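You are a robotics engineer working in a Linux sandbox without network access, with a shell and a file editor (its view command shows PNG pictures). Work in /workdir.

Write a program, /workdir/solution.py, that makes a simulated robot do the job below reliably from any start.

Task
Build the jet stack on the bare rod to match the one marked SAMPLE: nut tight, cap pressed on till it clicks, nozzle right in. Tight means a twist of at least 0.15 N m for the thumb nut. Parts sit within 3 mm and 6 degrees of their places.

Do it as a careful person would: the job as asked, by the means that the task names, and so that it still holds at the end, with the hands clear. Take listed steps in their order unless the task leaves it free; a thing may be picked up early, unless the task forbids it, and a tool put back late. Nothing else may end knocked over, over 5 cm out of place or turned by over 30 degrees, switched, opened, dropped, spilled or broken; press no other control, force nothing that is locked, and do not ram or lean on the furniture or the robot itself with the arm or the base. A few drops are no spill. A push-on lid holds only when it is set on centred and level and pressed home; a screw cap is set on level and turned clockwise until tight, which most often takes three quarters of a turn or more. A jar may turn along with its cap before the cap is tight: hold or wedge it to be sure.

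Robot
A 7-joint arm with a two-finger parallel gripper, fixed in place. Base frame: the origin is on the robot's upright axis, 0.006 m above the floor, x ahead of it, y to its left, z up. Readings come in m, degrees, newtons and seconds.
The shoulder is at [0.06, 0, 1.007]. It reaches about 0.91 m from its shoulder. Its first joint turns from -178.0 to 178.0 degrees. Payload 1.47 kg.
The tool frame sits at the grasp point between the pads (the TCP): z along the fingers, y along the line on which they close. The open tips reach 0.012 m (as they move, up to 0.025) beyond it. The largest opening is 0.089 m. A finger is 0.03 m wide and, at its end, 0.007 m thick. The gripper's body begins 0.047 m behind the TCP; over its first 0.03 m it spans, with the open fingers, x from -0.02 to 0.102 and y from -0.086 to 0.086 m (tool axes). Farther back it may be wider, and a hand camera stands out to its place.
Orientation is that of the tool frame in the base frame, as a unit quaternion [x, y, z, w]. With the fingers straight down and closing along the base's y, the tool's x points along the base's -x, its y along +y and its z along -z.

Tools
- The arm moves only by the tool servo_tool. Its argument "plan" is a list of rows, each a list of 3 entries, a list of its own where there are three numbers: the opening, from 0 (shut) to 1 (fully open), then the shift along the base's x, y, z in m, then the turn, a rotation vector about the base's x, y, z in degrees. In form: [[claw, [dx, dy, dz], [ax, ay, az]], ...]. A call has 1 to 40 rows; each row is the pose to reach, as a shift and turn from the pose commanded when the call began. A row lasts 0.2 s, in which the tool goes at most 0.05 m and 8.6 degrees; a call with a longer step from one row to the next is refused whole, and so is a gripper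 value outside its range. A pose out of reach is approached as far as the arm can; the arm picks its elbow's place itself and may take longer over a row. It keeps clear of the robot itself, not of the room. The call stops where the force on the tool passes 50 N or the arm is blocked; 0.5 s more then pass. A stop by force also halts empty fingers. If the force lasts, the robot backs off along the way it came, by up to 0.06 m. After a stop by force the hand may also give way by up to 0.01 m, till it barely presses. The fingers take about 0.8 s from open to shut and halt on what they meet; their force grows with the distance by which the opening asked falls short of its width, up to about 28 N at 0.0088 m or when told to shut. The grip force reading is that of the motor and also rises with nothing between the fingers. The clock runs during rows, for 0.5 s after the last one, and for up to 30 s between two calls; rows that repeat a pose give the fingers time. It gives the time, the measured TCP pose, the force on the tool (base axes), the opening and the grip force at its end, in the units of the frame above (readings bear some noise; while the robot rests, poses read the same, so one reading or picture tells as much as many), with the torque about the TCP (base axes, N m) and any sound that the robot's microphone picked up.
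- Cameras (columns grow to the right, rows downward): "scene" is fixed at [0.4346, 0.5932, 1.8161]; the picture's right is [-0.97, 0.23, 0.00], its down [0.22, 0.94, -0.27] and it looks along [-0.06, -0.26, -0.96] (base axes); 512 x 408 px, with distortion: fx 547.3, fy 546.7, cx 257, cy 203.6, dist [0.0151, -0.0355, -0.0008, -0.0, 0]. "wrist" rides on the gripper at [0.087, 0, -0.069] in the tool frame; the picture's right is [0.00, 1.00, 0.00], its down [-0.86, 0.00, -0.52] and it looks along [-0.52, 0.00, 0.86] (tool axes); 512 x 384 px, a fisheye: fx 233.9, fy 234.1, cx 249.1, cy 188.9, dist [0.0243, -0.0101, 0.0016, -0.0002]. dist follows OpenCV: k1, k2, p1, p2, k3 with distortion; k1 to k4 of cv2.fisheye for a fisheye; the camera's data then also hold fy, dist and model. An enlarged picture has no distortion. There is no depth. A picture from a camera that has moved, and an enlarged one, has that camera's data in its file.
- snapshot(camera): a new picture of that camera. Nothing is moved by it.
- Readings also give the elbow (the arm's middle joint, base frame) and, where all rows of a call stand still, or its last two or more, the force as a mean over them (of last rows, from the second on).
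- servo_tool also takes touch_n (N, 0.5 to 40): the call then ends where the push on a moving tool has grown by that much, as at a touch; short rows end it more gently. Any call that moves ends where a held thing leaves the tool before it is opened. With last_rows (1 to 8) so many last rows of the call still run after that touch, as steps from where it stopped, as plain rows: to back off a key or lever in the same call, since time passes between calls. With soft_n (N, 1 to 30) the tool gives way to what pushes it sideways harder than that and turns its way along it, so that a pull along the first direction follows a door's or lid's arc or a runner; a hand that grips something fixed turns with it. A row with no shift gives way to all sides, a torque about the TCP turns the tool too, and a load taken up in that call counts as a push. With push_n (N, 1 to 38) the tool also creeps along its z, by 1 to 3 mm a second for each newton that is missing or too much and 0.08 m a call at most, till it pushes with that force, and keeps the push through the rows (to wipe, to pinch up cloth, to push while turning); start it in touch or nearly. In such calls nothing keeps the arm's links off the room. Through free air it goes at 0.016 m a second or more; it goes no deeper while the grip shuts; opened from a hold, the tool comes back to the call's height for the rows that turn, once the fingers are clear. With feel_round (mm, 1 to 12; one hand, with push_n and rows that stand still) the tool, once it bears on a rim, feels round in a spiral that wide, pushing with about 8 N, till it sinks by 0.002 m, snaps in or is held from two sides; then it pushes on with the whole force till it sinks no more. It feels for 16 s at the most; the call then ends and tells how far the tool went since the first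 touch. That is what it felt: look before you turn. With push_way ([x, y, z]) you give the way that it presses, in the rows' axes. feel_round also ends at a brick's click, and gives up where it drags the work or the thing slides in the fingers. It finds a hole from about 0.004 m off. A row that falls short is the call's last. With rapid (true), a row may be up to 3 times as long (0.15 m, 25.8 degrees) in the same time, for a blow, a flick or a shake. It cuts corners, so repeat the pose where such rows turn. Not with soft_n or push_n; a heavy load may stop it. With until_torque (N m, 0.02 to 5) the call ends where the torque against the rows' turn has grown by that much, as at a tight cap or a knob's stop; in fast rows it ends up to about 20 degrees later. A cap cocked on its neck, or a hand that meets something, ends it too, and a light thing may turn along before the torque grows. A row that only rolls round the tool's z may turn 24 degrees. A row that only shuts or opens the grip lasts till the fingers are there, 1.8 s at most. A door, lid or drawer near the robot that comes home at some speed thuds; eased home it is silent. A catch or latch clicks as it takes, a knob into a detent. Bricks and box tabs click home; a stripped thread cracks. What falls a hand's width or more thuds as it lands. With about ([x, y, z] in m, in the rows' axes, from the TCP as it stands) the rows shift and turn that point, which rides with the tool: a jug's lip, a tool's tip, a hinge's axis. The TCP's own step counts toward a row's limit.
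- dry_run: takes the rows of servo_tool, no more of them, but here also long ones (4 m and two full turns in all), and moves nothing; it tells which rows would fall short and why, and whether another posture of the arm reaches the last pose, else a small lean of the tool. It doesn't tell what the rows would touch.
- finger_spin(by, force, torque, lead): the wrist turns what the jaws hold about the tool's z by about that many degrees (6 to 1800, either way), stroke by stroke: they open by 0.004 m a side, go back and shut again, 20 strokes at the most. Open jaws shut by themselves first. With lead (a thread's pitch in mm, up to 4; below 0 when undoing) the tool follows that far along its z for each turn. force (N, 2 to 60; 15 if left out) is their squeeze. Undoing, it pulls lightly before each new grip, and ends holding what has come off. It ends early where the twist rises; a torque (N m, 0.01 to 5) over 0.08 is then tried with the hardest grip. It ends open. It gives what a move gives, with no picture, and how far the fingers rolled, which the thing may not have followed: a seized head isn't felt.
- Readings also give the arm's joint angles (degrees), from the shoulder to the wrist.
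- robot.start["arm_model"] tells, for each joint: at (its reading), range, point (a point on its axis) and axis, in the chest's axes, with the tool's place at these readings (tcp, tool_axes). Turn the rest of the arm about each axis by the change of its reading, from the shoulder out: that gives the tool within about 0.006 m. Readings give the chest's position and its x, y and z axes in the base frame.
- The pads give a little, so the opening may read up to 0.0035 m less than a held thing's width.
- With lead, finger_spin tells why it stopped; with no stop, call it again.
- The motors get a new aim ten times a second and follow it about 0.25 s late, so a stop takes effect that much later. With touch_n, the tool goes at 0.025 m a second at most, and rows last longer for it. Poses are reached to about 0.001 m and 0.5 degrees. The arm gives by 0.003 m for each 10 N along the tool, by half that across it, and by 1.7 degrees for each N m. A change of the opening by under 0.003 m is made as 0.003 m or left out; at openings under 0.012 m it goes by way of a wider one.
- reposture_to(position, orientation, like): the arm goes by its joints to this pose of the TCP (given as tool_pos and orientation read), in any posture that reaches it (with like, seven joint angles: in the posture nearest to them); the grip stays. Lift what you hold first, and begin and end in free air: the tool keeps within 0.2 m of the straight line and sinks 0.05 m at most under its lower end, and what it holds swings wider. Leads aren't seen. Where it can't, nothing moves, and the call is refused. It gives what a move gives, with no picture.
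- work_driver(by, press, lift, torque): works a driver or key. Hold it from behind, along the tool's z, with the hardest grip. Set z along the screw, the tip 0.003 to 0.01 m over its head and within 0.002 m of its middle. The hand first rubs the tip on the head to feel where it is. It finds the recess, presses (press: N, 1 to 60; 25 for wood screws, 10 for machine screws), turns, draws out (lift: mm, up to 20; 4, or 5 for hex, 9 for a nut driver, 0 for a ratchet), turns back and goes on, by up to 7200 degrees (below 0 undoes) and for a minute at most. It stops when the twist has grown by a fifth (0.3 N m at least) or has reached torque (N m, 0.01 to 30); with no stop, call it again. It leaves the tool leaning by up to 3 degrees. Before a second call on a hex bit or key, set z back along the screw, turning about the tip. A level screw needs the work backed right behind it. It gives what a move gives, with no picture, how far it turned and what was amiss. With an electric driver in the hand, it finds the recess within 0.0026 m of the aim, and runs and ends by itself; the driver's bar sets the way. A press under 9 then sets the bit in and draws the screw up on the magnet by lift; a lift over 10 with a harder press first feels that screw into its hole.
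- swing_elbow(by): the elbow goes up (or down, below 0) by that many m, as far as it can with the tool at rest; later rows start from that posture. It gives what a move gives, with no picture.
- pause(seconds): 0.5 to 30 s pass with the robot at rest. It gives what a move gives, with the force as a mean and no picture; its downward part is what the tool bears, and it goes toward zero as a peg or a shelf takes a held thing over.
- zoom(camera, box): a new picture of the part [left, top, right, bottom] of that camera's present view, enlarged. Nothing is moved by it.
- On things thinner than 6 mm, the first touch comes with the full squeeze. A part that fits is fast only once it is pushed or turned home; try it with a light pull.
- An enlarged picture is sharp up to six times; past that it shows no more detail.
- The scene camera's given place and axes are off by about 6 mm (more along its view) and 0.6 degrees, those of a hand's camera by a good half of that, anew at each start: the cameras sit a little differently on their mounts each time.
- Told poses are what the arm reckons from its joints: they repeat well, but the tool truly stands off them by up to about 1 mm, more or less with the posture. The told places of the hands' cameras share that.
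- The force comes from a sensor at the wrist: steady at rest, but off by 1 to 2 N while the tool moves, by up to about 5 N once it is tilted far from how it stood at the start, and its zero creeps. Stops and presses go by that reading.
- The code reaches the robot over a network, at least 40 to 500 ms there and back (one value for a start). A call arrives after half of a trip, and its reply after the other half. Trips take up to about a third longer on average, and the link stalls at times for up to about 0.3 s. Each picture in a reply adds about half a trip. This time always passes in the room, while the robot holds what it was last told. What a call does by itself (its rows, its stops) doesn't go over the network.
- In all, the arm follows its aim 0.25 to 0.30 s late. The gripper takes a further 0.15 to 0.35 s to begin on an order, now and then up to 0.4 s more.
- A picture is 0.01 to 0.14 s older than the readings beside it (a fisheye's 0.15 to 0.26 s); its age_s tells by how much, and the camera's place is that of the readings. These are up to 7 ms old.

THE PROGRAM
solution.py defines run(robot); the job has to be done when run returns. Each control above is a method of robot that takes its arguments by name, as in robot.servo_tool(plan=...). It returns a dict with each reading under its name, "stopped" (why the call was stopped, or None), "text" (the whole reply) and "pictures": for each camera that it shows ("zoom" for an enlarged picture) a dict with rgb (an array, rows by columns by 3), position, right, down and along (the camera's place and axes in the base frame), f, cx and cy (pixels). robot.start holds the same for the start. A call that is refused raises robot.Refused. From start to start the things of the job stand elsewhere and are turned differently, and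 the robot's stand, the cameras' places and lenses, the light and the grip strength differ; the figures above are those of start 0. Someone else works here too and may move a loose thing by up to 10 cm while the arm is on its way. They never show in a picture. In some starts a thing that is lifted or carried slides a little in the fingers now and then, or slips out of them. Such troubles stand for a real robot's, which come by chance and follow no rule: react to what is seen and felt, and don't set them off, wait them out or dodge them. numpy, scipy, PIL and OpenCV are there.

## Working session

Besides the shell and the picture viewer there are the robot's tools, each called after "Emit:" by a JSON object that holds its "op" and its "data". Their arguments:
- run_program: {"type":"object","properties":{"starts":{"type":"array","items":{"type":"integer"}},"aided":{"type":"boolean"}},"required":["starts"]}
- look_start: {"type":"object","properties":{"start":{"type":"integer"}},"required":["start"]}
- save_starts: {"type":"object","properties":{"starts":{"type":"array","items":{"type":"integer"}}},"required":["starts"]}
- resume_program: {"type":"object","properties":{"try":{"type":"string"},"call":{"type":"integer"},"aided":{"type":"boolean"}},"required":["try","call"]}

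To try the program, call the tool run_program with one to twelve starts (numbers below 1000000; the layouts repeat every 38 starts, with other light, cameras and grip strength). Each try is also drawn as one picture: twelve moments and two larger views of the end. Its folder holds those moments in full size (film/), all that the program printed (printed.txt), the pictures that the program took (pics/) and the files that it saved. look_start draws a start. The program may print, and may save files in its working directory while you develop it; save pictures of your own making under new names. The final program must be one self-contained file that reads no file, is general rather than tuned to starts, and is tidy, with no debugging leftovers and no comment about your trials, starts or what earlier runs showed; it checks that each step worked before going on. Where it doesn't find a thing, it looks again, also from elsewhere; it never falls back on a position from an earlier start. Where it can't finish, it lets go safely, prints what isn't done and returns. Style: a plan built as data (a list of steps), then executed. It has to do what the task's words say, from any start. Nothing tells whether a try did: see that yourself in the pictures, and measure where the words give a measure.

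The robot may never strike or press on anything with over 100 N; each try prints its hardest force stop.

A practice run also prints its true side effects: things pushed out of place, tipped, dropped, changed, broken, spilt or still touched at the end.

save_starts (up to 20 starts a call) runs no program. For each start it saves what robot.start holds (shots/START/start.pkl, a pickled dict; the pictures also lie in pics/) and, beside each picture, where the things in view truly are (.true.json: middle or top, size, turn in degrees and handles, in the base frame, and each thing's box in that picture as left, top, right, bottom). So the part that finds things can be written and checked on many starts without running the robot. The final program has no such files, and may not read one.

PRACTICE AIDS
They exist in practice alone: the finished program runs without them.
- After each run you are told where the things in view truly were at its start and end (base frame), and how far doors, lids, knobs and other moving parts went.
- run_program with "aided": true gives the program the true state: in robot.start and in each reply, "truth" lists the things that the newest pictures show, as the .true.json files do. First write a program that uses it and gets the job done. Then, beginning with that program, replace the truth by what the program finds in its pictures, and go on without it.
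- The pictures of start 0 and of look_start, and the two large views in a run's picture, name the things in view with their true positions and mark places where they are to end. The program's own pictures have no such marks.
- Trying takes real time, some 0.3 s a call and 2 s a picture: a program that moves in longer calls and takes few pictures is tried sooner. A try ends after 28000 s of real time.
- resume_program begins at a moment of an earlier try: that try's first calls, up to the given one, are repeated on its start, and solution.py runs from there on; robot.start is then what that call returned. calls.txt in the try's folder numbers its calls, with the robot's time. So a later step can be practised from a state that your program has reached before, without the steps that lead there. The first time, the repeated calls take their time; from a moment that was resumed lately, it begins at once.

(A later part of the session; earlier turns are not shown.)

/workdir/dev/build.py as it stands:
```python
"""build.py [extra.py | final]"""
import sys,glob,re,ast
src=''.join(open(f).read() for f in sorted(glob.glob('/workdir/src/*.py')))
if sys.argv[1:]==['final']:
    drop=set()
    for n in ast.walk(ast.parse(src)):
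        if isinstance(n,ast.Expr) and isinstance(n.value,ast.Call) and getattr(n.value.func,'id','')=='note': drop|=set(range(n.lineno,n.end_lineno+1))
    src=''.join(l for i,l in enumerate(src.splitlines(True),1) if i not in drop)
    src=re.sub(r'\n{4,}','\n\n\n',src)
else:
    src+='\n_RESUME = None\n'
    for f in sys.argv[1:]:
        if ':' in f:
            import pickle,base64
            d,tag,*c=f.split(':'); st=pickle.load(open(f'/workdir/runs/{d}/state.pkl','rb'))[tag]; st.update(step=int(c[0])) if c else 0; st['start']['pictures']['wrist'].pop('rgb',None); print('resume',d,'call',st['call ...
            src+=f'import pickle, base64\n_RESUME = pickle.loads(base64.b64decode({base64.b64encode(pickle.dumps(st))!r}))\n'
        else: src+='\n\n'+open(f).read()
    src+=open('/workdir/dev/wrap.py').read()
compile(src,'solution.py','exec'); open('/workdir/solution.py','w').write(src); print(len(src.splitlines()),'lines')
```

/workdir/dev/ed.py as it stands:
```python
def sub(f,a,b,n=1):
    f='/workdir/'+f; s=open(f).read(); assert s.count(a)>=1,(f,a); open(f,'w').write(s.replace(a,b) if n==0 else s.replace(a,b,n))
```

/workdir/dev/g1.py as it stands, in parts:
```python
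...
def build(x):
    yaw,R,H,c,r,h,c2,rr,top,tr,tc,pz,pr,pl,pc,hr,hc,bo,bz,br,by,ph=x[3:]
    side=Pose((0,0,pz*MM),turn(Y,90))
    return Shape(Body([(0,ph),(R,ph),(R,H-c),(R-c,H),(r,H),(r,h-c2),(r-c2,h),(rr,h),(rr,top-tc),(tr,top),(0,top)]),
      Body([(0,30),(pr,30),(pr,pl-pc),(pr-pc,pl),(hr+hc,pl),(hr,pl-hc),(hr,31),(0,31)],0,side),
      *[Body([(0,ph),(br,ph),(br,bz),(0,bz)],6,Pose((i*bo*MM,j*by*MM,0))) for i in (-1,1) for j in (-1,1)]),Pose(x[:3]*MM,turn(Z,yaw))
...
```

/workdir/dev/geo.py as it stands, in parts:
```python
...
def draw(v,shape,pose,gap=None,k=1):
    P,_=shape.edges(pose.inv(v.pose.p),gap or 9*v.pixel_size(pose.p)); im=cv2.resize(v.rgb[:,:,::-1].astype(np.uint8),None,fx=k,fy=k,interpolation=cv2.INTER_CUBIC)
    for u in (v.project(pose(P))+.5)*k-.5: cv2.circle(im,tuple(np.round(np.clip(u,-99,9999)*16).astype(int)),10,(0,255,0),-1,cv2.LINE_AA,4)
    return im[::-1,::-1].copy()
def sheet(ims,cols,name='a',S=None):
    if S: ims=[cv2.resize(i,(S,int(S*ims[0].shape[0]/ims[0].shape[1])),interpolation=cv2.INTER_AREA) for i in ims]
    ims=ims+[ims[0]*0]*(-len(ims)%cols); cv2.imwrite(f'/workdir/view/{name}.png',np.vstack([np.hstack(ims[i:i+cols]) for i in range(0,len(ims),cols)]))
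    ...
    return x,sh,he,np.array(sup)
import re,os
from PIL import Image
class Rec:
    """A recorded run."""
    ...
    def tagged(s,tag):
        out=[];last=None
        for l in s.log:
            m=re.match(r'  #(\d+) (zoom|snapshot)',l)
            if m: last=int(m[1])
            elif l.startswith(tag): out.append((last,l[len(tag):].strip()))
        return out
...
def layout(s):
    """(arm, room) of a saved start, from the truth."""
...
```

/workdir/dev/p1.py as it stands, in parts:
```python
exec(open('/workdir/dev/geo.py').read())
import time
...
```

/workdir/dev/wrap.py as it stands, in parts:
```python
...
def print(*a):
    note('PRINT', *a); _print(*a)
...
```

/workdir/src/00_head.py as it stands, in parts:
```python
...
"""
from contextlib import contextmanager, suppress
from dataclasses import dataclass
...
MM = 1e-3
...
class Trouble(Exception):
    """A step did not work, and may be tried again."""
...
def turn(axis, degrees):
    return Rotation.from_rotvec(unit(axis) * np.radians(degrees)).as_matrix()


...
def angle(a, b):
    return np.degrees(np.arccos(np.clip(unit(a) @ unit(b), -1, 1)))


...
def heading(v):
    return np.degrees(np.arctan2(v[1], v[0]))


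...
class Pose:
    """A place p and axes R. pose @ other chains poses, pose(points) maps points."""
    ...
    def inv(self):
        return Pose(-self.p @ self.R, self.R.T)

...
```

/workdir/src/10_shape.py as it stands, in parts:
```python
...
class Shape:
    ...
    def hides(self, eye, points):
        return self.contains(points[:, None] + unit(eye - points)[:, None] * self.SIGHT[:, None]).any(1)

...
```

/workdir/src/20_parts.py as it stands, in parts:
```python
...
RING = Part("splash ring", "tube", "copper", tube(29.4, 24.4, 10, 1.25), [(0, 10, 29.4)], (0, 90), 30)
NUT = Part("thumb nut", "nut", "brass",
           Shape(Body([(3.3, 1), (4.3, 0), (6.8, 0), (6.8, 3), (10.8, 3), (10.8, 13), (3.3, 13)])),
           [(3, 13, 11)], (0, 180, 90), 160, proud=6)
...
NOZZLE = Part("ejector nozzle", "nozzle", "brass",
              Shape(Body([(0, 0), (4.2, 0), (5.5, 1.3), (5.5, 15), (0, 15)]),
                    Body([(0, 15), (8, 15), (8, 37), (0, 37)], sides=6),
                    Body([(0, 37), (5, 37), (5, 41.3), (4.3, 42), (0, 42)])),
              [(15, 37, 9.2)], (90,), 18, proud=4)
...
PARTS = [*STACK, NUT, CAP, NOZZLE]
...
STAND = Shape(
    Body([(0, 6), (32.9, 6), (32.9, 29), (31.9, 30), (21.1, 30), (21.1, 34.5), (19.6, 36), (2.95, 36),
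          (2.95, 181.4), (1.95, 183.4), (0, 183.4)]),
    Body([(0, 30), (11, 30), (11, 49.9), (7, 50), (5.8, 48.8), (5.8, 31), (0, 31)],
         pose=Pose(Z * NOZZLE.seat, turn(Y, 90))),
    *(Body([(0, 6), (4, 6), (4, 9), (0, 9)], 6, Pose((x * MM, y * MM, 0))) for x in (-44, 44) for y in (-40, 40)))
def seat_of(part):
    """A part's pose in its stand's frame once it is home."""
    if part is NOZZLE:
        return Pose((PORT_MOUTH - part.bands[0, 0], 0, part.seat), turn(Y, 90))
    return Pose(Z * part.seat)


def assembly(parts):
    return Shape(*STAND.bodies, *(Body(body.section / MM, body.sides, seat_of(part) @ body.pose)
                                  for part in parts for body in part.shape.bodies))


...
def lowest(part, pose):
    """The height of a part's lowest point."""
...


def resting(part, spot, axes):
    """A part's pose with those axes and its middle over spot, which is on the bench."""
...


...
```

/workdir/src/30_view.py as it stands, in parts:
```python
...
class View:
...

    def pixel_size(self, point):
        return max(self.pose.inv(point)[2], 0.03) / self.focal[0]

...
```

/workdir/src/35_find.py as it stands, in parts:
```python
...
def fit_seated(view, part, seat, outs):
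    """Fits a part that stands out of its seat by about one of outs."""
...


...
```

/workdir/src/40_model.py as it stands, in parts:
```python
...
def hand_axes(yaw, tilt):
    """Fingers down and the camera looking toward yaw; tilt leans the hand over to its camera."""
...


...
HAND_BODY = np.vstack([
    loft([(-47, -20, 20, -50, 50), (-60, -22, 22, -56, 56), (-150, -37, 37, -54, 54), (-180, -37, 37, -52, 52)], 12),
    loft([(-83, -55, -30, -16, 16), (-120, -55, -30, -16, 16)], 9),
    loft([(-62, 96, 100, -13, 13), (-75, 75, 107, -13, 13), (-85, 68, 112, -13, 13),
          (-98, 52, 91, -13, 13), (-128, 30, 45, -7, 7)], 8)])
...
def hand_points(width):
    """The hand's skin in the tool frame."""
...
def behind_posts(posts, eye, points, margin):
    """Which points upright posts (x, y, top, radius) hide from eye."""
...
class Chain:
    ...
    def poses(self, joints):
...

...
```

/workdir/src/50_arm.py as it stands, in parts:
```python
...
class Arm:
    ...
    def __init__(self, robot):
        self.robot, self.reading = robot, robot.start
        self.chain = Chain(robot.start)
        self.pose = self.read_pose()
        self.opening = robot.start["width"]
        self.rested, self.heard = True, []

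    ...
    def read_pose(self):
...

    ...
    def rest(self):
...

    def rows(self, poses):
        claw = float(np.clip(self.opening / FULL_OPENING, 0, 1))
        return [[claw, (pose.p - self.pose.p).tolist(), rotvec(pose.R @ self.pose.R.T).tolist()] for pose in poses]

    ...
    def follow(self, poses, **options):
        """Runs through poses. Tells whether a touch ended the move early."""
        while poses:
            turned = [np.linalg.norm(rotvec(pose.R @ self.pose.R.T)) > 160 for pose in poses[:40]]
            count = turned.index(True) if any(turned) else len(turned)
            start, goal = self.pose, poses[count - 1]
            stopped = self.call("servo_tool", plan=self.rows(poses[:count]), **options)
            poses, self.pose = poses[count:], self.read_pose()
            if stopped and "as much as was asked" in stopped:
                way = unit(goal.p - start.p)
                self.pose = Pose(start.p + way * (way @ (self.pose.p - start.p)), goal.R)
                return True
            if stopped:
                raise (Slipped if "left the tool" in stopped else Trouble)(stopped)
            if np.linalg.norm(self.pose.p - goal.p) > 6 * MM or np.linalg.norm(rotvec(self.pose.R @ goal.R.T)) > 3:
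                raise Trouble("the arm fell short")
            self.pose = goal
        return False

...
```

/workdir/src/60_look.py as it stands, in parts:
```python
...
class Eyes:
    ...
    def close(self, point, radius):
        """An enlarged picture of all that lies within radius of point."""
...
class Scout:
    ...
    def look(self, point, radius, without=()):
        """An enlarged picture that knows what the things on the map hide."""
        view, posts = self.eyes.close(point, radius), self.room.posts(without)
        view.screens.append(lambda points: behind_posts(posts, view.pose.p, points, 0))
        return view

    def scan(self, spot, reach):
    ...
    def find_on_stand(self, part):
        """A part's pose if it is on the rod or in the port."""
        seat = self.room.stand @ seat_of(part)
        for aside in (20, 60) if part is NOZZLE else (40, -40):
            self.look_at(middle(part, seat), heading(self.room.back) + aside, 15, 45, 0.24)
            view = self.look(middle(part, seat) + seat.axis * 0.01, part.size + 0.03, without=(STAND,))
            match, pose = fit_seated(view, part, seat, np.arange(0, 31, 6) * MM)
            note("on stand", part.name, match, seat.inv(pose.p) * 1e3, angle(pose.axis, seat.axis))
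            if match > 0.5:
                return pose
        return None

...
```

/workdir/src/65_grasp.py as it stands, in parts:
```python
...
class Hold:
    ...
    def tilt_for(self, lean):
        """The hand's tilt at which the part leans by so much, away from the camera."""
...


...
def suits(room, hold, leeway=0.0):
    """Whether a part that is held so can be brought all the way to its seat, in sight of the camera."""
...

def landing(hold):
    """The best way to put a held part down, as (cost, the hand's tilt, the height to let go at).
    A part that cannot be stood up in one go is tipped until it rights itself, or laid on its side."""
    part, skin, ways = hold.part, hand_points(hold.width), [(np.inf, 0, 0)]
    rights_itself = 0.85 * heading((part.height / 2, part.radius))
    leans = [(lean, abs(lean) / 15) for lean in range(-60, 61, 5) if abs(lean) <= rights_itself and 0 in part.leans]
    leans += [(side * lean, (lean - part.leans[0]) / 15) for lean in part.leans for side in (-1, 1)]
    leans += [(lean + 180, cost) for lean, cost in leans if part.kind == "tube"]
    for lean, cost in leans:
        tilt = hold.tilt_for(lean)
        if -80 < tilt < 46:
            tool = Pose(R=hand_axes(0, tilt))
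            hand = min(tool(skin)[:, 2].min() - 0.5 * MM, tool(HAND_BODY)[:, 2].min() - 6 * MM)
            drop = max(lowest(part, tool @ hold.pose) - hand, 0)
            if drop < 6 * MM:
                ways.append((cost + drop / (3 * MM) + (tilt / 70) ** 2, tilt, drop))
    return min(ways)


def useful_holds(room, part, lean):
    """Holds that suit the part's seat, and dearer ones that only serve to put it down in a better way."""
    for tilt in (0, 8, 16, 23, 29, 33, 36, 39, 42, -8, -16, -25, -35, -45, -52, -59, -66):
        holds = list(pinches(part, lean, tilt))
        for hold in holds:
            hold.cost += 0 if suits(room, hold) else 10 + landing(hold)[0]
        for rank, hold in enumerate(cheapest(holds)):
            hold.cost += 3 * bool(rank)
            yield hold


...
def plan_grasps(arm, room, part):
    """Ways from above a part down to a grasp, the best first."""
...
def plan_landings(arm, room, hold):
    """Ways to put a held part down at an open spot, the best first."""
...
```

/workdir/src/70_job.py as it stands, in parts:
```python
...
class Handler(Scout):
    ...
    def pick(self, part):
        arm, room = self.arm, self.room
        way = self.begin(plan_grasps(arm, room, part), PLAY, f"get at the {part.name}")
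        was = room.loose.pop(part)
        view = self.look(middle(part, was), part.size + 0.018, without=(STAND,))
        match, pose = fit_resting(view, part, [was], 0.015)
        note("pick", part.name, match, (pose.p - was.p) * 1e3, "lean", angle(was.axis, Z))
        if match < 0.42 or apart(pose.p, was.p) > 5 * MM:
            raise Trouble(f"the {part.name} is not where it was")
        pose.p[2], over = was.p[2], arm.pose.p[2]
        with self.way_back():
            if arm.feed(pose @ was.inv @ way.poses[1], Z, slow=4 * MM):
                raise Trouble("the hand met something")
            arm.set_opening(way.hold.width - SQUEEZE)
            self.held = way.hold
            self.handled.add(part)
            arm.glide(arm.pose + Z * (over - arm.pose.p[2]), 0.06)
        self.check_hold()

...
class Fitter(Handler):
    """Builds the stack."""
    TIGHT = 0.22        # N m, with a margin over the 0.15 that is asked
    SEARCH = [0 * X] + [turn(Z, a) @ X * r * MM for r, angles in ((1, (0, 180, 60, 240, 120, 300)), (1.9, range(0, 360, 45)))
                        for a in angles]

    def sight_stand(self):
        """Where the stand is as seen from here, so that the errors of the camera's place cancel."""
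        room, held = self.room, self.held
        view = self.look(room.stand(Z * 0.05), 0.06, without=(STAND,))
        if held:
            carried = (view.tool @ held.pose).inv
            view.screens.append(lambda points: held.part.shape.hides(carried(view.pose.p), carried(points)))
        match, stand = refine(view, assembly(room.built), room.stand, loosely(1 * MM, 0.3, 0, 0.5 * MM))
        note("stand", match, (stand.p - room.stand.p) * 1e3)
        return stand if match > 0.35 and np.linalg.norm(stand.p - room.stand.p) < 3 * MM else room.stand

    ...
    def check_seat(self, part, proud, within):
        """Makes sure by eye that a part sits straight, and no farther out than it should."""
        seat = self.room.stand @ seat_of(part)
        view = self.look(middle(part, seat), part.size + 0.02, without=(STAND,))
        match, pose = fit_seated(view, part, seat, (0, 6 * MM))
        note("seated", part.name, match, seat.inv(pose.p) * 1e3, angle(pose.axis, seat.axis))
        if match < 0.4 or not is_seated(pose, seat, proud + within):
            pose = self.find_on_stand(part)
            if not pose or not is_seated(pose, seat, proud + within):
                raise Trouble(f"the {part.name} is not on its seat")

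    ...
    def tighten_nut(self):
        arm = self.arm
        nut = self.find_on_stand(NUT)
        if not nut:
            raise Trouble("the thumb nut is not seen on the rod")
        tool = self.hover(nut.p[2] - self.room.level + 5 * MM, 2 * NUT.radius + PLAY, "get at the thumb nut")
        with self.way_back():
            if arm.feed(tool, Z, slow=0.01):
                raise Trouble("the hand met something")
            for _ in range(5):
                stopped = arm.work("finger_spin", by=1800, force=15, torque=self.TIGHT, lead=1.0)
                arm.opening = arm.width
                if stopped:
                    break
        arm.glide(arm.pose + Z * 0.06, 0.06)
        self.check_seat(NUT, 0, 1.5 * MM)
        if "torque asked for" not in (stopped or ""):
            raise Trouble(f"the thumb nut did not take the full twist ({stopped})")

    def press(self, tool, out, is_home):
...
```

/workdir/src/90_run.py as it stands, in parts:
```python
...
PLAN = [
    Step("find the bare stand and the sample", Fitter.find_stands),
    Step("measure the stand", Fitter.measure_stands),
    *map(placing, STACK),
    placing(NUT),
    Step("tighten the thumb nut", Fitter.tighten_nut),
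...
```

```bash
cd /workdir && sed -n 120,142p runs/022_start2/log.txt | cut -c1-250; sed -n 1,14p runs/022_start1/log.txt | cut -c1-200; W=170 dev/lg 022_start9 'STEP put the narrow skirt' | grep -e offer -e held -e TOUCH | head -30
```

```text
  #50 servo_tool {'rows': 1, 'd': [0.0, 0.0, 0.0]} t 90.3 p [141.  562.8 777.7] F [ 0.6 -0.5  0.9] M [0.1  0.14 0.01] w 47.5 22.7 J [ 70  51  32  81 -51  82 -33]  
  #51 servo_tool {'rows': 4, 'd': [0.0, 0.0, 47.8]} t 91.8 p [141.6 562.5 825.6] F [ 0.5 -0.1  0.2] M [0.05 0.1  0.  ] w 47.5 22.2 J [ 70  47  33  81 -49  86 -36]  
  #52 pause {'seconds': 0.5} t 93.0 p [141.4 562.6 825.3] F [ 0.3 -0.2  0.3] M [0.07 0.08 0.01] w 47.5 22.9 J [ 70  47  33  81 -49  86 -36]  
  #53 zoom {'box': [181, 158, 329, 306]}
   track [ 0.86 -0.39  0.01  0.03 -0.05  0.23]
held widest chimney 0.7323 shift [-0.26 -0.36 -1.07] turn [ 0.2   0.51 -0.13] w 47.5
  #54 reposture_to {} t 95.1 p [327.2 500.9 928.2] F [ 4.5  0.8 -9.9] M [-0.44 -0.02 -0.23] w 36.7 0.0 J [ 65  31  13  85 -38  83 -60] {'heard': 'thud'} STOP the held thing left the tool
PRINT Could not put the widest chimney in its place: the held thing left the tool; the commanded pose is now the measured one
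  #55 pause {'seconds': 0.5} t 96.4 p [329.7 507.3 956.2] F [ 0.2 -0.3  0.9] M [0.09 0.09 0.02] w 40.0 0.1 J [ 64  28  13  85 -37  83 -60]  
  #56 servo_tool {'rows': 1, 'd': [0.0, 0.0, 0.0]} t 97.7 p [329.5 507.3 956. ] F [ 0.1 -0.3  0.8] M [0.09 0.07 0.02] w 56.1 0.1 J [ 64  28  13  85 -37  83 -60]  
STEP put the widest chimney in its place
MARK 56 56
  #57 servo_tool {'rows': 24, 'd': [35.9, -118.8, 4.5]} t 103.3 p [365.5 388.3 960.4] F [-0.2  0.   0.4] M [ 0.03 -0.05 -0.01] w 56.1 0.1 J [ 53   6  -1 110  -2  65  63]  
PRINT Could not put the widest chimney in its place: the arm fell short
  #58 pause {'seconds': 0.5} t 104.6 p [365.2 388.6 960.5] F [-0.1  0.1  0.5] M [-0.01 -0.02  0.  ] w 56.1 0.2 J [ 53   6  -1 110  -2  65  63]  
STEP put the widest chimney in its place
MARK 58 58
  #59 servo_tool {'rows': 14, 'd': [58.3, -18.8, -46.0]} t 108.1 p [423.4 370.  914.8] F [-0.2  0.1  0.4] M [-0.02 -0.03 -0.01] w 55.7 0.1 J [ 46   7  -4 121  18  44 116]  
  #60 pause {'seconds': 0.5} t 109.4 p [423.2 369.7 914.9] F [-0.4  0.4  0.2] M [-0.06 -0.06 -0.01] w 56.1 0.1 J [ 46   6  -4 121  18  44 116]  
  #61 zoom {'box': [194, 128, 310, 244]}
   track [-1.12  0.09  0.27 -0.1  -0.16  0.15]
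on stand widest chimney 0.1475 [-0.47  0.35 10.67] 1.8616
  #62 servo_tool {'rows': 21, 'd': [-62.8, 2.9, 9.5]} t 115.0 p [360.5 372.6 924.3] F [-0.1  0.   0.3] M [0. 0. 0.] w 56.1 0.1 J [ 46  -1   5 128   0  44 -18]  
  #1 snapshot {}
   track [-0.06 -0.02 -0.01 -0.01  0.01 -0.01]
  #2 zoom {'box': [261, 147, 385, 271]}
   track [ 0.03  0.02  0.02  0.   -0.01  0.01]
fit_stand 0.641 [ 442.12 -247.36  733.98] [   0.05    0.07 -102.8 ]
  #3 zoom {'box': [300, 202, 400, 302]}
   track [ 0.08  0.02 -0.    0.01  0.    0.  ]
PRINT Looking again: the camera does not see enough
  #4 servo_tool {'rows': 4, 'd': [0.0, 0.0, 0.0]} t 4.0 p [ 229.6 -416.5 1160.6] F [ 0.1  0.  -0.1] M [ 0.01  0.01 -0.01] w 88.8 0.1 J [-67  -3  -1  88   0  95  82]  
  #5 pause {'seconds': 0.5} t 5.2 p [ 229.6 -416.5 1160.6] F [-0.1 -0.2  0. ] M [ 0.03 -0.02 -0.01] w 88.8 0.0 J [-67  -3  -1  88   0  95  82]  
  #6 snapshot {}
   track [-0.15 -0.13  0.23  0.05 -0.02 -0.1 ]
  #7 zoom {'box': [205, 169, 325, 289]}
   track [-0.01  0.01 -0.04 -0.01  0.01  0.  ]
held narrow skirt 0.7131 shift [ 0.21 -0.06 -0.22] turn [ 0.03 -0.14 -0.03] w 38.9
held narrow skirt 0.7923 shift [ 0.02 -0.01 -0.03] turn [ 0.01 -0. -0.01] w 38.9
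 #191 {touch_n: 7, rows: 24, d: [0.0, -0.0, -56.4]} t 382.5 p [419.6 273.7 913.3] F [-0.1 -1. 0.1] w 38.9 24.1 STOP stopped in row 6: TOUCH
held narrow skirt 0.7919 shift [-0.01 -0.03 -0.17] turn [ 0.17 0.26 -0.15] w 38.9
offer narrow skirt [0. 0. 0.] [ 0.49 -0.12 31.4 ]
 #196 {touch_n: 7, rows: 20, d: [0.0, -0.0, -37.0]} t 388.1 p [419.9 273.7 913.5] F [ 0.4 -1.2 0.1] w 38.9 24.4 STOP stopped in row 3: TOUCH
held narrow skirt 0.7697 shift [ 0.04 -0.04 -0.23] turn [ 0.18 0.45 -0.17] w 38.9
offer narrow skirt [0. 0. 0.] [ 0.92 0.02 31.32]
 #201 {touch_n: 7, rows: 20, d: [0.0, -0.0, -36.7]} t 393.8 p [420. 273.8 913.3] F [ 0.5 -0.3 -0.1] w 38.9 24.5 STOP stopped in row 3: TOUCH
held narrow skirt 0.7598 shift [-0.07 0.01 -0.07] turn [-0.08 -0.43 0.07] w 38.9
offer narrow skirt [1. 0. 0.] [ 0.8 0.5 31.27]
 #206 {touch_n: 7, rows: 20, d: [0.0, -0.0, -36.5]} t 399.4 p [419.4 273.7 913. ] F [ 0.7 -3.3 0.1] w 38.9 24.5 STOP stopped in row 3: TOUCH
held narrow skirt 0.7665 shift [ 0.01 0.05 -0.19] turn [-0.06 0.04 0.06] w 38.9
offer narrow skirt [-1. 0. 0.] [ 0.63 -0.34 30.89]
 #211 {touch_n: 7, rows: 20, d: [0.0, -0.0, -36.4]} t 405.0 p [419.7 274. 913.2] F [ 0.1 -3.2 1. ] w 38.9 25.1 STOP stopped in row 3: TOUCH
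held narrow skirt 0.7658 shift [-0.01 0.03 -0.17] turn [-0.05 -0.13 0.05] w 38.9
offer narrow skirt [0.5 0.87 0. ] [ 0.63 0.01 31.23]
 #216 {touch_n: 7, rows: 20, d: [0.0, -0.0, -36.7]} t 410.5 p [419.5 274.4 913. ] F [ 0.5 -3.4 0.6] w 38.9 24.6 STOP stopped in row 3: TOUCH
held narrow skirt 0.7736 shift [-0.16 -0.01 -0.7 ] turn [-0.06 0.17 0.06] w 38.9
offer narrow skirt [-0.5 -0.87 0. ] [ 0.45 -0.07 31.66]
 #221 {touch_n: 7, rows: 20, d: [0.0, -0.0, -37.1]} t 416.1 p [419.4 274.8 912.3] F [-0.2 -0.7 0.9] w 38.9 24.5 STOP stopped in row 3: TOUCH
held narrow skirt 0.7814 shift [-0.04 -0.01 -0.42] turn [ 0.01 -0.69 -0.01] w 38.9
offer narrow skirt [-0.5 0.87 0. ] [ 0.71 0.15 31.39]
offer narrow skirt [ 0.5 -0.87 0. ] [0.88 0.25 0.33]
held narrowest chimney 0.6837 shift [ 0.02 -0.03 -0.18] turn [ 0.02 -0.73 0. ] w 18.7
held narrowest chimney 0.6859 shift [-0.02 0.01 0.01] turn [ 0.03 -0.01 0. ] w 18.7
offer narrowest chimney [0. 0. 0.] [0.09 0.69 0.67]
held narrowest skirt 0.7669 shift [ 0.22 -0. 0.11] turn [-0.12 -0.08 -0.02] w 30.1
held narrowest skirt 0.7532 shift [-0.03 -0. 0.02] turn [-0.05 -0.02 -0.01] w 30.1
 #266 {touch_n: 7, rows: 19, d: [0.0, -0.0, -29.3]} t 503.9 p [413. 280.4 938.1] F [-0.4 0. 0.4] w 30.1 22.0 STOP stopped in row 19: TOUCH
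```

```bash
cd /workdir && W=170 dev/lg 022_start13 'STEP put the thumb nut' | grep -e offer -e held -e TOUCH -e '^stand' -e begin | head -50; grep -h finger_spin runs/022_start2/log.txt | cut -c1-420
```

```text
begin get at the thumb nut 0.6187 0.04 0.0
held thumb nut 0.5187 shift [-1.57 -0.15 1.62] turn [-0.07 0.24 0. ] w 21.6
begin get to the stand 0.04 0.04 0.2504
stand 0.6011 [ 0.42 -0.15 -0.71]
held thumb nut 0.5361 shift [ 1.46 0.03 -1.38] turn [-0.2 -0.44 0. ] w 21.6
 #276 {touch_n: 7, rows: 33, d: [-0.0, 0.0, -44.1]} t 528.3 p [527.7 265.1 948.3] F [-0.7 0.1 0. ] w 21.6 27.4 STOP stopped in row 16: TOUCH
held thumb nut 0.5456 shift [-0.31 -0.01 0.26] turn [-0.05 -0.2 -0. ] w 21.6
offer thumb nut [0. 0. 0.] [ 0.2 -0.15 23.49]
 #281 {touch_n: 7, rows: 25, d: [-0.0, 0.0, -28.0]} t 534.5 p [527.7 265.3 948.2] F [-0.7 -0.1 0.2] w 21.6 27.3 STOP stopped in row 8: TOUCH
held thumb nut 0.5357 shift [-0.11 -0.01 0.06] turn [ 0.01 -0.14 -0. ] w 21.6
offer thumb nut [0. 0. 0.] [ 0.24 -0.04 23.23]
 #286 {touch_n: 7, rows: 25, d: [-0.0, 0.0, -27.8]} t 540.7 p [527.8 264.8 948.3] F [-1. 0.1 0.1] w 21.6 27.1 STOP stopped in row 8: TOUCH
held thumb nut 0.5497 shift [ 0.11 0. -0.06] turn [ 0.01 0.22 -0. ] w 21.6
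offer thumb nut [1. 0. 0.] [ 0.52 -0.36 23.59]
 #291 {touch_n: 7, rows: 25, d: [-0.0, 0.0, -28.1]} t 547.0 p [527.9 265.4 948.1] F [-0.2 -0.1 -0.5] w 21.6 27.5 STOP stopped in row 8: TOUCH
held thumb nut 0.5468 shift [-0.17 -0. 0.12] turn [ 0. -0.12 -0. ] w 21.6
offer thumb nut [-1. 0. 0.] [-0.11 0.04 23.16]
 #296 {touch_n: 7, rows: 25, d: [-0.0, 0.0, -27.7]} t 553.1 p [528.6 265.8 948.9] F [-1.1 -0.3 -0.1] w 21.6 27.9 STOP stopped in row 7: TOUCH
held thumb nut 0.5399 shift [-0.06 0.01 0.03] turn [ 0.01 -0.11 -0. ] w 21.6
offer thumb nut [0.5 0.87 0. ] [ 0.06 1.03 23.94]
 #301 {touch_n: 7, rows: 25, d: [-0.0, 0.0, -28.6]} t 562.2 p [527.2 265.3 932. ] F [-0.2 -0.3 0.2] w 21.6 28.0 STOP stopped in row 23: TOUCH
offer thumb nut [-0.5 -0.87 0. ] [-0.33 -0.6 6.74]
begin get at the thumb nut 0.0294 0.04 0.0
stand 0.6258 [0.3 0.51 0.04]
begin get at the cold cap 0.5701 0.04 0.0
held cold cap 0.7455 shift [-0.18 -0.23 -0.17] turn [ 0.09 -0.21 0. ] w 27.1
begin get to the stand 0.0431 0.04 0.2319
stand 0.5914 [ 0.58 0.14 -0.13]
held cold cap 0.7691 shift [-0.04 -0.01 0.05] turn [0.07 0. 0. ] w 27.1
 #335 {touch_n: 7, rows: 18, d: [-0.0, 0.0, -25.3]} t 780.1 p [527.6 265.1 946.3] F [-0.7 -0.7 -1. ] w 27.1 22.9 STOP stopped in row 16: TOUCH
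held cold cap 0.7429 shift [ 0.05 -0. -0.05] turn [0. 0.01 0. ] w 27.1
offer cold cap [0. 0. 0.] [-0.31 -0.24 5.92]
 #340 {touch_n: 7, rows: 10, d: [-0.0, 0.0, -10.4]} t 786.1 p [528.1 264.7 946.4] F [-0.2 -0.6 -0.8] w 27.1 22.6 STOP stopped in row 8: TOUCH
held cold cap 0.7328 shift [-0.02 -0. 0. ] turn [-0.01 -0.06 0. ] w 27.1
offer cold cap [0. 0. 0.] [ 0.05 -0. 6.02]
 #345 {touch_n: 7, rows: 10, d: [-0.0, 0.0, -10.6]} t 792.0 p [527.9 264.5 946.4] F [-0.4 0. -0.7] w 27.1 23.1 STOP stopped in row 8: TOUCH
held cold cap 0.7236 shift [-0.01 -0. 0. ] turn [ 0.01 -0.04 0. ] w 27.1
offer cold cap [1. 0. 0.] [ 0.2 -0.27 6.01]
 #350 {touch_n: 7, rows: 10, d: [-0.0, 0.0, -10.4]} t 798.0 p [527.9 265. 946.5] F [ 0.3 -0.2 -0.3] w 27.1 23.0 STOP stopped in row 8: TOUCH
held cold cap 0.7326 shift [-0.01 0. -0. ] turn [-0.03 -0.07 -0. ] w 27.1
offer cold cap [-1. 0. 0.] [-0.11 -0.04 6.12]
 #355 {touch_n: 7, rows: 10, d: [-0.0, 0.0, -10.4]} t 803.8 p [528.7 265.2 947.4] F [-1.1 -1.1 0. ] w 27.1 23.3 STOP stopped in row 8: TOUCH
held cold cap 0.721 shift [ 0.01 0. -0.02] turn [ 0. -0.01 0. ] w 27.1
offer cold cap [0.5 0.87 0. ] [0.21 1.06 7.04]
offer cold cap [-0.5 -0.87 0. ] [-0.37 -0.21 1.54]
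begin get over the cold cap 0.0084 0.04 0.0
stand 0.5896 [ 0.58 0.04 -0.03]
 #369 {touch_n: 3.0, rows: 22, d: [0.0, 0.0, -46.0]} t 825.2 p [528.2 265.4 954.9] F [-0.1 -0.7 0.7] w 0.0 21.7 STOP stopped in row 18: TOUCH
begin get at the ejector nozzle 16.7091 0.0079 36.0
held ejector nozzle 0.8012 shift [0.06 0.04 0.21] turn [0.7 0.01 0.73] w 18.4
  #322 finger_spin {'by': 1800, 'force': 15, 'torque': 0.22, 'lead': 1.0} t 656.5 p [418.7 437.8 937.5] F [ 0.1 -0.3  0.9] M [0.06 0.02 0.  ] w 32.3 0.1 J [ 49  19   2  97   0  63 156] {'fingers rolled': 1110.0, 'strokes': 7} 
  #323 finger_spin {'by': 1800, 'force': 15, 'torque': 0.22, 'lead': 1.0} t 716.6 p [418.3 437.5 934.7] F [-0.1 -0.1  0.8] M [ 0.03 -0.03  0.  ] w 32.8 0.0 J [ 49  20   2  97  -1  63 157] {'fingers rolled': 900.0, 'strokes': 6} 
  #324 finger_spin {'by': 1800, 'force': 15, 'torque': 0.22, 'lead': 1.0} t 741.4 p [418.1 437.8 934. ] F [ 0.3 -0.4  1.3] M [0.08 0.03 0.01] w 32.8 0.1 J [ 45  20   7  97  -3  63 118] {'fingers rolled': 140.0, 'strokes': 3} STOP it turns too hard, or the strokes slip, at about 0.19 N m
  #336 finger_spin {'by': 1800, 'force': 15, 'torque': 0.22, 'lead': 1.0} t 779.4 p [418.7 437.6 933.9] F [ 0.  -0.2  1. ] M [ 0.05 -0.01  0.  ] w 32.8 0.1 J [ 29  22  26  97 -10  64 -10] {'fingers rolled': 39.0, 'strokes': 3} STOP the twist at the wrist rose to the torque asked for
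```

```bash
cd /workdir && cp -r src old/src_022 && cat > /tmp/e.py <<'EOF'
exec(open('/workdir/dev/ed.py').read())
sub('src/00_head.py','from contextlib','import re\nfrom contextlib')
sub('src/30_view.py','''    def pixel_size(self''','''    def screen(self, shape, pose):
        """Leaves out what a shape at pose hides."""
        self.screens.append(lambda points: shape.hides(pose.inv(self.pose.p), pose.inv(points)))

    def pixel_size(self''')
sub('src/50_arm.py','''    def rows(self, poses):''','''    def fail(self, reason):
        """Gives a move up, once the arm has come to rest."""
        self.rest()
        self.pose = self.read_pose()
        raise (Slipped if "left the tool" in reason else Trouble)(reason.split(";")[0])

    def rows(self, poses):''')
sub('src/50_arm.py','''                raise (Slipped if "left the tool" in stopped else Trouble)(stopped)
''','''                self.fail(stopped)
''')
sub('src/50_arm.py','raise Trouble("the arm fell short")','self.fail("the arm fell short")')
sub('src/50_arm.py','''        if stopped:
            raise Trouble(stopped)
''','''        if stopped:
            self.fail(stopped)
''')
sub('src/50_arm.py','''                self.pose = self.read_pose()
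                raise Trouble("the hand met something on its way")''','''                self.fail("the hand met something on its way")''')
sub('src/60_look.py','''        """An enlarged picture that knows what the things on the map hide."""
        view, posts = self.eyes.close(point, radius), self.room.posts(without)
        view.screens.append(lambda points: behind_posts(posts, view.pose.p, points, 0))
        return view
''','''        """An enlarged picture that knows what the things on the map hide, except for those in without."""
        room, view = self.room, self.eyes.close(point, radius)
        posts = room.posts((STAND, *without))
        view.screens.append(lambda points: behind_posts(posts, view.pose.p, points, 0))
        if STAND not in without:
            view.screen(assembly([part for part in room.built if part not in without]), room.stand)
        return view
''')
sub('src/60_look.py','part.size + 0.03, without=(STAND,))','part.size + 0.03, without=(part,))')
sub('src/70_job.py','part.size + 0.018, without=(STAND,))','part.size + 0.018)')
sub('src/70_job.py','part.size + 0.02, without=(STAND,))','part.size + 0.02, without=(part,))')
sub('src/70_job.py','''            carried = (view.tool @ held.pose).inv
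            view.screens.append(lambda points: held.part.shape.hides(carried(view.pose.p), carried(points)))
''','''            view.screen(held.part.shape, view.tool @ held.pose)
''')
sub('src/70_job.py','''        if "torque asked for" not in (stopped or ""):
            raise Trouble(f"the thumb nut did not take the full twist ({stopped})")
''','''        twists = [self.TWIST] * ("torque asked for" in stopped) + re.findall(r"([\\d.]+) N m", stopped)
        if not any(float(twist) >= self.TIGHT for twist in twists):
            raise Trouble(f"the thumb nut has not taken the full twist ({stopped})")
''')
sub('src/70_job.py','torque=self.TIGHT, lead=1.0)','torque=self.TWIST, lead=1.0) or ""')
sub('src/70_job.py','''    TIGHT = 0.22        # N m, with a margin over the 0.15 that is asked
''','''    TIGHT = 0.18        # N m, with a margin over the 0.15 that is asked
    TWIST = 0.22        # N m, at which the tightening ends
''')
EOF
python /tmp/e.py && cat > dev/r1.py <<'EOF'
exec(open('/workdir/dev/geo.py').read())
import time
ims=[]
for d in sorted(glob.glob('/workdir/runs/022_*')):
    r=Rec(os.path.basename(d)); o=[]
    for tag,outs in (('seated',(0,6*MM)),('on stand',np.arange(0,31,6)*MM)):
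      for i,l in r.tagged(tag):
        part=[p for p in PARTS if l.startswith(p.name)][0]
        if part not in (RING,NUT,NOZZLE) : continue
        v=r.view(i); t=time.time(); v.screen(assembly(PARTS[:PARTS.index(part)]),r.stand); seat=r.stand@seat_of(part)
        m,p=fit_seated(v,part,seat,outs)
        o.append('%s %s %.2f>%.2f z%.1f a%.0f'%(tag[0],part.name.split()[-1][:4],float(l[len(part.name):].split()[0]),m,seat.inv(p.p)[2]*1e3,angle(p.axis,seat.axis)))
        if part is RING and tag=='seated': ims.append(draw(v,part.shape,p))
    print(d[-7:],' | '.join(o),'%.2f'%(time.time()-t))
sheet(ims[:10],5,S=380)
EOF
OMP_NUM_THREADS=1 python dev/r1.py
```

```text
_start1 s ring 0.00>0.71 z-0.2 a1 | s nut 0.50>0.54 z5.0 a1 | s nut 0.54>0.57 z-0.4 a0 | s nozz 0.54>0.64 z1.7 a3 | s nozz 0.00>0.00 z0.0 a0 | o ring 0.50>0.81 z-0.2 a1 | o ring 0.50>0.78 z-1.0 a1 | o ring 0.49>0.82 z-0.3 a1 | o ring 0.51>0.79 z-0.9 a1 | o nut 0.70>0.72 z5.0 a0 | o nozz 0.55>0.67 z0.6 a3 0.42
start13 s ring 0.39>0.74 z-0.1 a0 | s nut 0.51>0.54 z5.6 a1 | s nut 0.53>0.55 z0.0 a0 | s nozz 0.55>0.65 z1.6 a3 | s nozz 0.00>0.00 z0.0 a0 | o ring 0.53>0.84 z-0.1 a1 | o nut 0.74>0.76 z5.7 a0 | o nozz 0.60>0.73 z0.6 a3 0.44
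_start2 s ring 0.40>0.74 z0.8 a0 | s nut 0.51>0.51 z7.4 a1 | s nut 0.52>0.53 z1.2 a1 | s nut 0.51>0.53 z1.0 a1 | s nozz 0.57>0.67 z0.5 a3 | s nozz 0.00>0.00 z0.0 a0 | o ring 0.51>0.82 z0.9 a0 | o nut 0.69>0.73 z6.4 a1 | o nut 0.66>0.69 z0.4 a1 | o nozz 0.57>0.69 z0.7 a3 0.44
_start3 s ring 0.00>0.74 z0.3 a1 | s nut 0.51>0.52 z5.8 a1 | s nut 0.52>0.54 z-0.4 a1 | s nut 0.52>0.54 z0.5 a1 | s nozz 0.55>0.64 z1.9 a3 | s nozz 0.00>0.00 z0.0 a0 | o ring 0.49>0.76 z0.5 a1 | o ring 0.49>0.71 z0.3 a0 | o ring 0.50>0.76 z0.3 a1 | o nut 0.69>0.70 z5.7 a0 | o nut 0.66>0.72 z-0.3 a0 | o nozz 0.55>0.64 z1.0 a3 0.43
_start4 s ring 0.35>0.66 z0.3 a0 | s nut 0.50>0.53 z6.2 a1 | s nut 0.53>0.54 z0.2 a1 | s nozz 0.52>0.61 z0.9 a3 | s nozz 0.00>0.00 z0.0 a0 | o ring 0.53>0.79 z-0.1 a1 | o nut 0.70>0.72 z5.6 a1 | o nozz 0.54>0.65 z0.3 a3 0.43
_start5 s ring 0.37>0.72 z0.4 a0 | s nut 0.51>0.53 z6.4 a1 | s nut 0.53>0.54 z1.1 a1 | s nozz 0.59>0.67 z1.2 a3 | s nozz 0.00>0.00 z0.0 a0 | o ring 0.52>0.78 z0.4 a1 | o nut 0.67>0.69 z5.7 a1 | o nozz 0.57>0.67 z0.7 a3 0.42
_start6 s ring 0.38>0.77 z-0.2 a0 | s nut 0.53>0.56 z6.2 a1 | s nut 0.54>0.55 z0.2 a1 | s nozz 0.58>0.66 z1.4 a3 | s nozz 0.00>0.00 z0.0 a0 | o ring 0.50>0.77 z0.4 a1 | o ring 0.48>0.71 z0.5 a1 | o ring 0.50>0.77 z0.4 a1 | o nut 0.71>0.74 z5.8 a0 | o nozz 0.62>0.74 z0.5 a3 0.44
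_start7 s ring 0.00>0.70 z0.6 a0 | s nut 0.49>0.51 z6.6 a1 | s nut 0.50>0.52 z-0.1 a1 | s nut 0.53>0.53 z0.6 a1 | s nozz 0.54>0.67 z1.8 a3 | s nozz 0.00>0.00 z0.0 a0 | o ring 0.50>0.78 z0.8 a1 | o ring 0.50>0.74 z0.4 a1 | o nut 0.68>0.71 z5.7 a0 | o nut 0.65>0.70 z-0.0 a1 | o nozz 0.62>0.71 z1.5 a3 0.42
_start8 s ring 0.38>0.74 z0.3 a0 | s nut 0.52>0.55 z6.4 a1 | s nut 0.54>0.56 z0.2 a0 | s nozz 0.59>0.69 z0.8 a3 | s nozz 0.00>0.00 z0.0 a0 | o ring 0.52>0.80 z0.5 a1 | o nut 0.70>0.71 z5.9 a1 | o nozz 0.61>0.74 z0.4 a3 0.44
_start9 s ring 0.38>0.73 z0.2 a0 | s nut 0.51>0.54 z5.5 a1 | s nut 0.51>0.53 z0.3 a1 | s nozz 0.58>0.68 z1.7 a3 | s nozz 0.00>0.00 z0.0 a0 | o ring 0.54>0.82 z-0.3 a1 | o nut 0.67>0.70 z5.8 a0 | o nozz 0.64>0.75 z1.0 a3 0.40
```

```bash
cd /workdir && ls runs/022_start7 runs/022_start7/film; ls runs | tail -15; tail -25 runs/022_start7/printed.txt | cut -c1-300; tail -3 runs/022_start7/calls.txt; du -sh runs; df -h /workdir | tail -1; nproc
```

```text
runs/022_start7:
calls.txt
film
film.png
log.txt
pics
printed.txt
rec.pkl
solution.py
state.pkl

runs/022_start7/film:
00_0s.png
01_26s.png
02_65s.png
03_91s.png
04_121s.png
05_181s.png
06_228s.png
07_334s.png
08_411s.png
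09_512s.png
10_786s.png
11_872s.png
017_start0
018_start0
019_start0
020_start0
021_start0
022_start1
022_start13
022_start2
022_start3
022_start4
022_start5
022_start6
022_start7
022_start8
022_start9
Could not put the widest skirt in its place: the widest skirt is not in the fingers
Could not put the wide chimney in its place: the wide chimney is not where it was
Could not tighten the thumb nut: the thumb nut did not take the full twist (it turns too hard, or the strokes slip, at about 0.20 N m)
The stack is built: nut tight, cap clicked on, nozzle right in.
425 869.8 s pause
426 869.9 s zoom
427 871.9 s servo_tool
1007M	runs
/dev/vda        252G  2.5G   79G   3% /
2
```

```bash
cd /workdir && cat > dev/end.py <<'EOF'
"""end.py RUNGLOB : last truth of aided runs"""
import pickle,glob,sys,numpy as np
for d in sorted(glob.glob(f'/workdir/runs/{sys.argv[1]}')):
    try: rec=pickle.load(open(d+'/rec.pkl','rb'))
    except Exception: continue
    T={}
    for r in rec:
        if isinstance(r[2],dict):
            for t in r[2].get('truth') or []: T[t['name']]=t
    if len(sys.argv)>2:
        for k,t in T.items(): print(k,{a:b for a,b in t.items() if a!='name'})
    c=lambda n:np.array(T[n]['centre'])*1e3
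    b=c('splash ring')[2]-35; ax=c('thumb nut')
    print(d.split('/')[-1],*['%.1f'%(c(n)[2]-b) for n in ('widest chimney','widest skirt','wide chimney','wide skirt','narrow chimney','narrow skirt','narrowest chimney','narrowest skirt','thumb nut','cold cap','ejector nozzle')],'noz %.1f'%np.hypot(*(c('ejector nozzle')-ax)[:2]),T['ejector nozzle'].get('tilt'))
EOF
python dev/end.py '022_*'; python dev/end.py 022_start7 v | cut -c1-250
```

```text
022_start1 46.0 63.0 81.0 96.0 113.0 127.0 143.0 153.0 167.0 183.0 18.0 noz 56.3 94
022_start13 46.0 63.0 81.0 96.0 113.0 127.0 143.0 153.0 167.0 183.0 18.0 noz 56.1 94
022_start2 46.0 63.0 81.0 96.0 113.0 127.0 143.0 153.0 166.0 183.0 17.0 noz 56.6 94
022_start3 46.0 63.0 81.0 96.0 113.0 127.0 143.0 153.0 166.0 183.0 17.0 noz 56.6 94
022_start4 46.0 63.0 81.0 96.0 113.0 127.0 143.0 153.0 166.0 183.0 17.0 noz 56.6 94
022_start5 46.0 63.0 81.0 96.0 113.0 126.0 142.0 152.0 166.0 183.0 17.0 noz 56.9 93
022_start6 46.0 63.0 81.0 96.0 113.0 126.0 142.0 152.0 166.0 183.0 17.0 noz 57.3 94
022_start7 46.0 63.0 81.0 96.0 113.0 127.0 143.0 153.0 166.0 183.0 17.0 noz 56.6 94
022_start8 46.0 63.0 81.0 96.0 113.0 127.0 143.0 153.0 167.0 183.0 17.0 noz 56.6 94
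022_start9 46.0 63.0 81.0 96.0 113.0 127.0 143.0 153.0 166.0 183.0 17.0 noz 56.6 94
splash ring {'centre': [0.265, 0.416, 0.769], 'size': [0.059, 0.059, 0.01], 'yaw': 18.0, 'tilt': 0, 'foot_top_z': [0.764, 0.774]}
widest chimney {'centre': [0.265, 0.416, 0.78], 'size': [0.048, 0.048, 0.032], 'yaw': 165.0, 'tilt': 0, 'foot_top_z': [0.764, 0.796]}
widest skirt {'centre': [0.265, 0.416, 0.797], 'size': [0.059, 0.059, 0.02], 'yaw': -100.0, 'tilt': 0, 'foot_top_z': [0.787, 0.807]}
wide chimney {'centre': [0.265, 0.416, 0.815], 'size': [0.038, 0.038, 0.028], 'yaw': 43.0, 'tilt': 0, 'foot_top_z': [0.801, 0.829]}
wide skirt {'centre': [0.265, 0.416, 0.83], 'size': [0.049, 0.049, 0.02], 'yaw': -48.0, 'tilt': 0, 'foot_top_z': [0.82, 0.84]}
narrow chimney {'centre': [0.265, 0.416, 0.847], 'size': [0.028, 0.028, 0.026], 'yaw': 69.0, 'tilt': 0, 'foot_top_z': [0.834, 0.86]}
narrow skirt {'centre': [0.265, 0.416, 0.861], 'size': [0.039, 0.039, 0.02], 'yaw': 100.0, 'tilt': 0, 'foot_top_z': [0.851, 0.871]}
narrowest chimney {'centre': [0.265, 0.416, 0.877], 'size': [0.019, 0.019, 0.024], 'yaw': 28.0, 'tilt': 0, 'foot_top_z': [0.865, 0.889]}
narrowest skirt {'centre': [0.265, 0.416, 0.887], 'size': [0.03, 0.03, 0.014], 'yaw': 58.0, 'tilt': 0, 'foot_top_z': [0.88, 0.894]}
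ejector nozzle {'centre': [0.313, 0.386, 0.751], 'size': [0.016, 0.018, 0.042], 'yaw': 148.0, 'tilt': 94, 'foot_top_z': [0.742, 0.761]}
thumb nut {'centre': [0.265, 0.416, 0.9], 'size': [0.022, 0.022, 0.013], 'yaw': -94.0, 'tilt': 0, 'foot_top_z': [0.894, 0.907]}
cold cap {'centre': [0.265, 0.416, 0.917], 'size': [0.028, 0.028, 0.014], 'yaw': 86.0, 'tilt': 0, 'foot_top_z': [0.91, 0.924]}
white plug {'centre': [0.789, 0.008, 0.741], 'size': [0.014, 0.014, 0.05], 'yaw': -122.0, 'tilt': 90, 'foot_top_z': [0.733, 0.749]}
green plug {'centre': [0.843, 0.076, 0.741], 'size': [0.014, 0.014, 0.05], 'yaw': -122.0, 'tilt': 90, 'foot_top_z': [0.733, 0.749]}
red plug {'centre': [0.739, -0.062, 0.741], 'size': [0.014, 0.014, 0.05], 'yaw': -122.0, 'tilt': 90, 'foot_top_z': [0.733, 0.749]}
blue plug {'centre': [0.829, 0.034, 0.741], 'size': [0.014, 0.014, 0.05], 'yaw': -122.0, 'tilt': 90, 'foot_top_z': [0.733, 0.749]}
022_start7 46.0 63.0 81.0 96.0 113.0 127.0 143.0 153.0 166.0 183.0 17.0 noz 56.6 94
```

```bash
cd /workdir && cat > /tmp/e.py <<'EOF'
exec(open('/workdir/dev/ed.py').read())
s=open('/workdir/src/65_grasp.py').read()
a=s.index('def landing(hold):'); b=s.index('def useful_holds')
s=s[:a]+'''def landing(hold):
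    """The best way to put a held part down, as (cost, the hand's tilt, the height to let go at).
    A part that cannot be stood up in one go is tipped until it rights itself, or laid on its side."""
    part, skin, ways = hold.part, hand_points(hold.width), [(np.inf, 0, 0)]
    rights_itself = min(0.8 * heading((part.height * 0.4, part.radius)), 54)
    steady = part.leans[:2] if part.kind == "skirt" else part.leans
    leans = [(lean, abs(lean) / 15) for lean in range(-54, 55, 6) if abs(lean) <= rights_itself and 0 in steady]
    leans += [(side * lean, ((lean - steady[0]) / 40) ** 2) for lean in steady for side in (-1, 1)]
    leans += [(lean + 180, cost) for lean, cost in leans if part.kind == "tube"]
    for lean, cost in leans:
        tilt = hold.tilt_for(lean)
        if -91 < tilt < 62:
            tool = Pose(R=hand_axes(0, tilt))
            hand = min(tool(skin)[:, 2].min() - 0.5 * MM, tool(HAND_BODY)[:, 2].min() - 7 * MM)
            drop = max(lowest(part, tool @ hold.pose) - hand, 0)
            if drop < 0.045:
                ways.append((cost + 1.2 * np.sqrt(drop / MM) + (tilt / 70) ** 2, tilt, drop))
    return min(ways)


'''+s[b:]
open('/workdir/src/65_grasp.py','w').write(s)
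EOF
python /tmp/e.py; cat > dev/p2.py <<'EOF'
"""how odd leans get righted, in the open"""
exec(open('/workdir/dev/geo.py').read())
import time
arm,room=layout(int(sys.argv[1])); room.loose.clear()
for p in PARTS:
    for lean in p.leans[1:]:
        t=time.time(); room.loose[p]=resting(p,room.stand((.15,-.08,0)),turn(Z,float(sys.argv[2]))@turn(Y,lean)); w=plan_grasps(arm,room,p); del room.loose[p]
        if not w: print(p.name,lean,'NONE'); continue
        h=w[0].hold; tilt=np.degrees(np.arcsin(-w[0].poses[1].R[2,0]))
        if suits(room,h): print(p.name,lean,'pick %.0f direct %.0f'%(tilt,h.tilt_for(0)),'cost %.1f gap %.0f'%(w[0].cost,w[0].gap*1e3),'t%.1f'%(time.time()-t)); continue
        c,tl,dr=landing(h); L=plan_landings(arm,room,h)
        print(p.name,lean,'pick %.0f land tilt %.0f lean %.0f drop %.0f cost %.1f'%(tilt,tl,angle((hand_axes(0,tl)@h.pose.R)[:,2],Z),dr*1e3,c),len(L),L and '%.1f gap %.0f'%(L[0].cost,L[0].gap*1e3),'t%.1f'%(time.time()-t))
    room.built.append(p)
EOF
OMP_NUM_THREADS=1 python dev/p2.py 8 20
```

```text
widest chimney 90 pick 29 land tilt -61 lean 0 drop 0 cost 0.8 275 1.9 gap 18 t1.3
splash ring 90 pick 29 land tilt -61 lean 0 drop 0 cost 0.8 275 2.0 gap 16 t1.3
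widest skirt 180 pick 39 land tilt -87 lean 54 drop 27 cost 11.4 120 3.0 gap 7 t0.7
widest skirt 142 pick 33 land tilt -67 lean 42 drop 0 cost 3.7 182 2.4 gap 10 t0.6
widest skirt 90 pick 29 land tilt -61 lean 0 drop 0 cost 0.8 275 2.0 gap 15 t1.0
wide chimney 90 pick 33 land tilt -57 lean 0 drop 0 cost 0.7 287 1.7 gap 24 t1.2
wide skirt 180 pick 39 land tilt -87 lean 54 drop 31 cost 11.9 117 3.0 gap 7 t0.7
wide skirt 142 pick 33 land tilt -67 lean 42 drop 0 cost 3.7 180 2.8 gap 7 t0.6
wide skirt 90 pick 29 land tilt -61 lean 0 drop 0 cost 0.8 274 2.0 gap 16 t1.3
narrow chimney 90 pick 29 land tilt -61 lean 0 drop 0 cost 0.8 279 1.9 gap 17 t1.1
narrow skirt 180 pick 39 land tilt -87 lean 54 drop 35 cost 12.3 122 3.0 gap 7 t0.7
narrow skirt 142 pick 33 land tilt -67 lean 42 drop 0 cost 3.7 181 2.7 gap 8 t0.6
narrow skirt 90 pick 29 land tilt -61 lean 0 drop 0 cost 0.8 284 1.9 gap 17 t1.2
narrowest chimney 90 pick 23 land tilt -67 lean 0 drop 0 cost 0.9 177 2.6 gap 9 t0.9
narrowest skirt 180 pick 42 land tilt -84 lean 54 drop 41 cost 12.8 128 3.0 gap 7 t0.7
narrowest skirt 142 pick 29 land tilt -65 lean 48 drop 0 cost 4.1 232 2.3 gap 11 t0.6
narrowest skirt 90 pick 29 land tilt -61 lean 0 drop 0 cost 0.8 276 1.9 gap 18 t1.0
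thumb nut 180 pick -66 land tilt 24 lean 90 drop 0 cost 5.2 434 2.5 gap 40 t0.4
thumb nut 90 pick 23 land tilt -61 lean 6 drop 0 cost 1.2 272 1.9 gap 17 t0.8
cold cap 180 pick 23 land tilt -67 lean 90 drop 0 cost 6.0 172 3.7 gap 8 t1.0
cold cap 90 pick 29 land tilt -61 lean 0 drop 0 cost 0.8 274 1.9 gap 17 t1.2
```

```bash
cd /workdir && cat > dev/x6.py <<'EOF'
del PLAN[1:]
EOF
python - <<'EOF'
import re
s=open('/workdir/dev/build.py').read()
s=s.replace("""        else: src+='\\n\\n'+open(f).read()
    src+=open('/workdir/dev/wrap.py').read()
""","""        elif f.startswith('n='): tail+=f'del PLAN[{f[2:]}:]\\n'
        else: src+='\\n\\n'+open(f).read()
    src+=open('/workdir/dev/wrap.py').read()+tail
""").replace("    src+='\\n_RESUME = None\\n'","    src+='\\n_RESUME = None\\n'; tail=''")
open('/workdir/dev/build.py','w').write(s)
EOF
python dev/build.py 022_start8:146 n=1
```

```text
resume 022_start8 call 146
1814 lines
```

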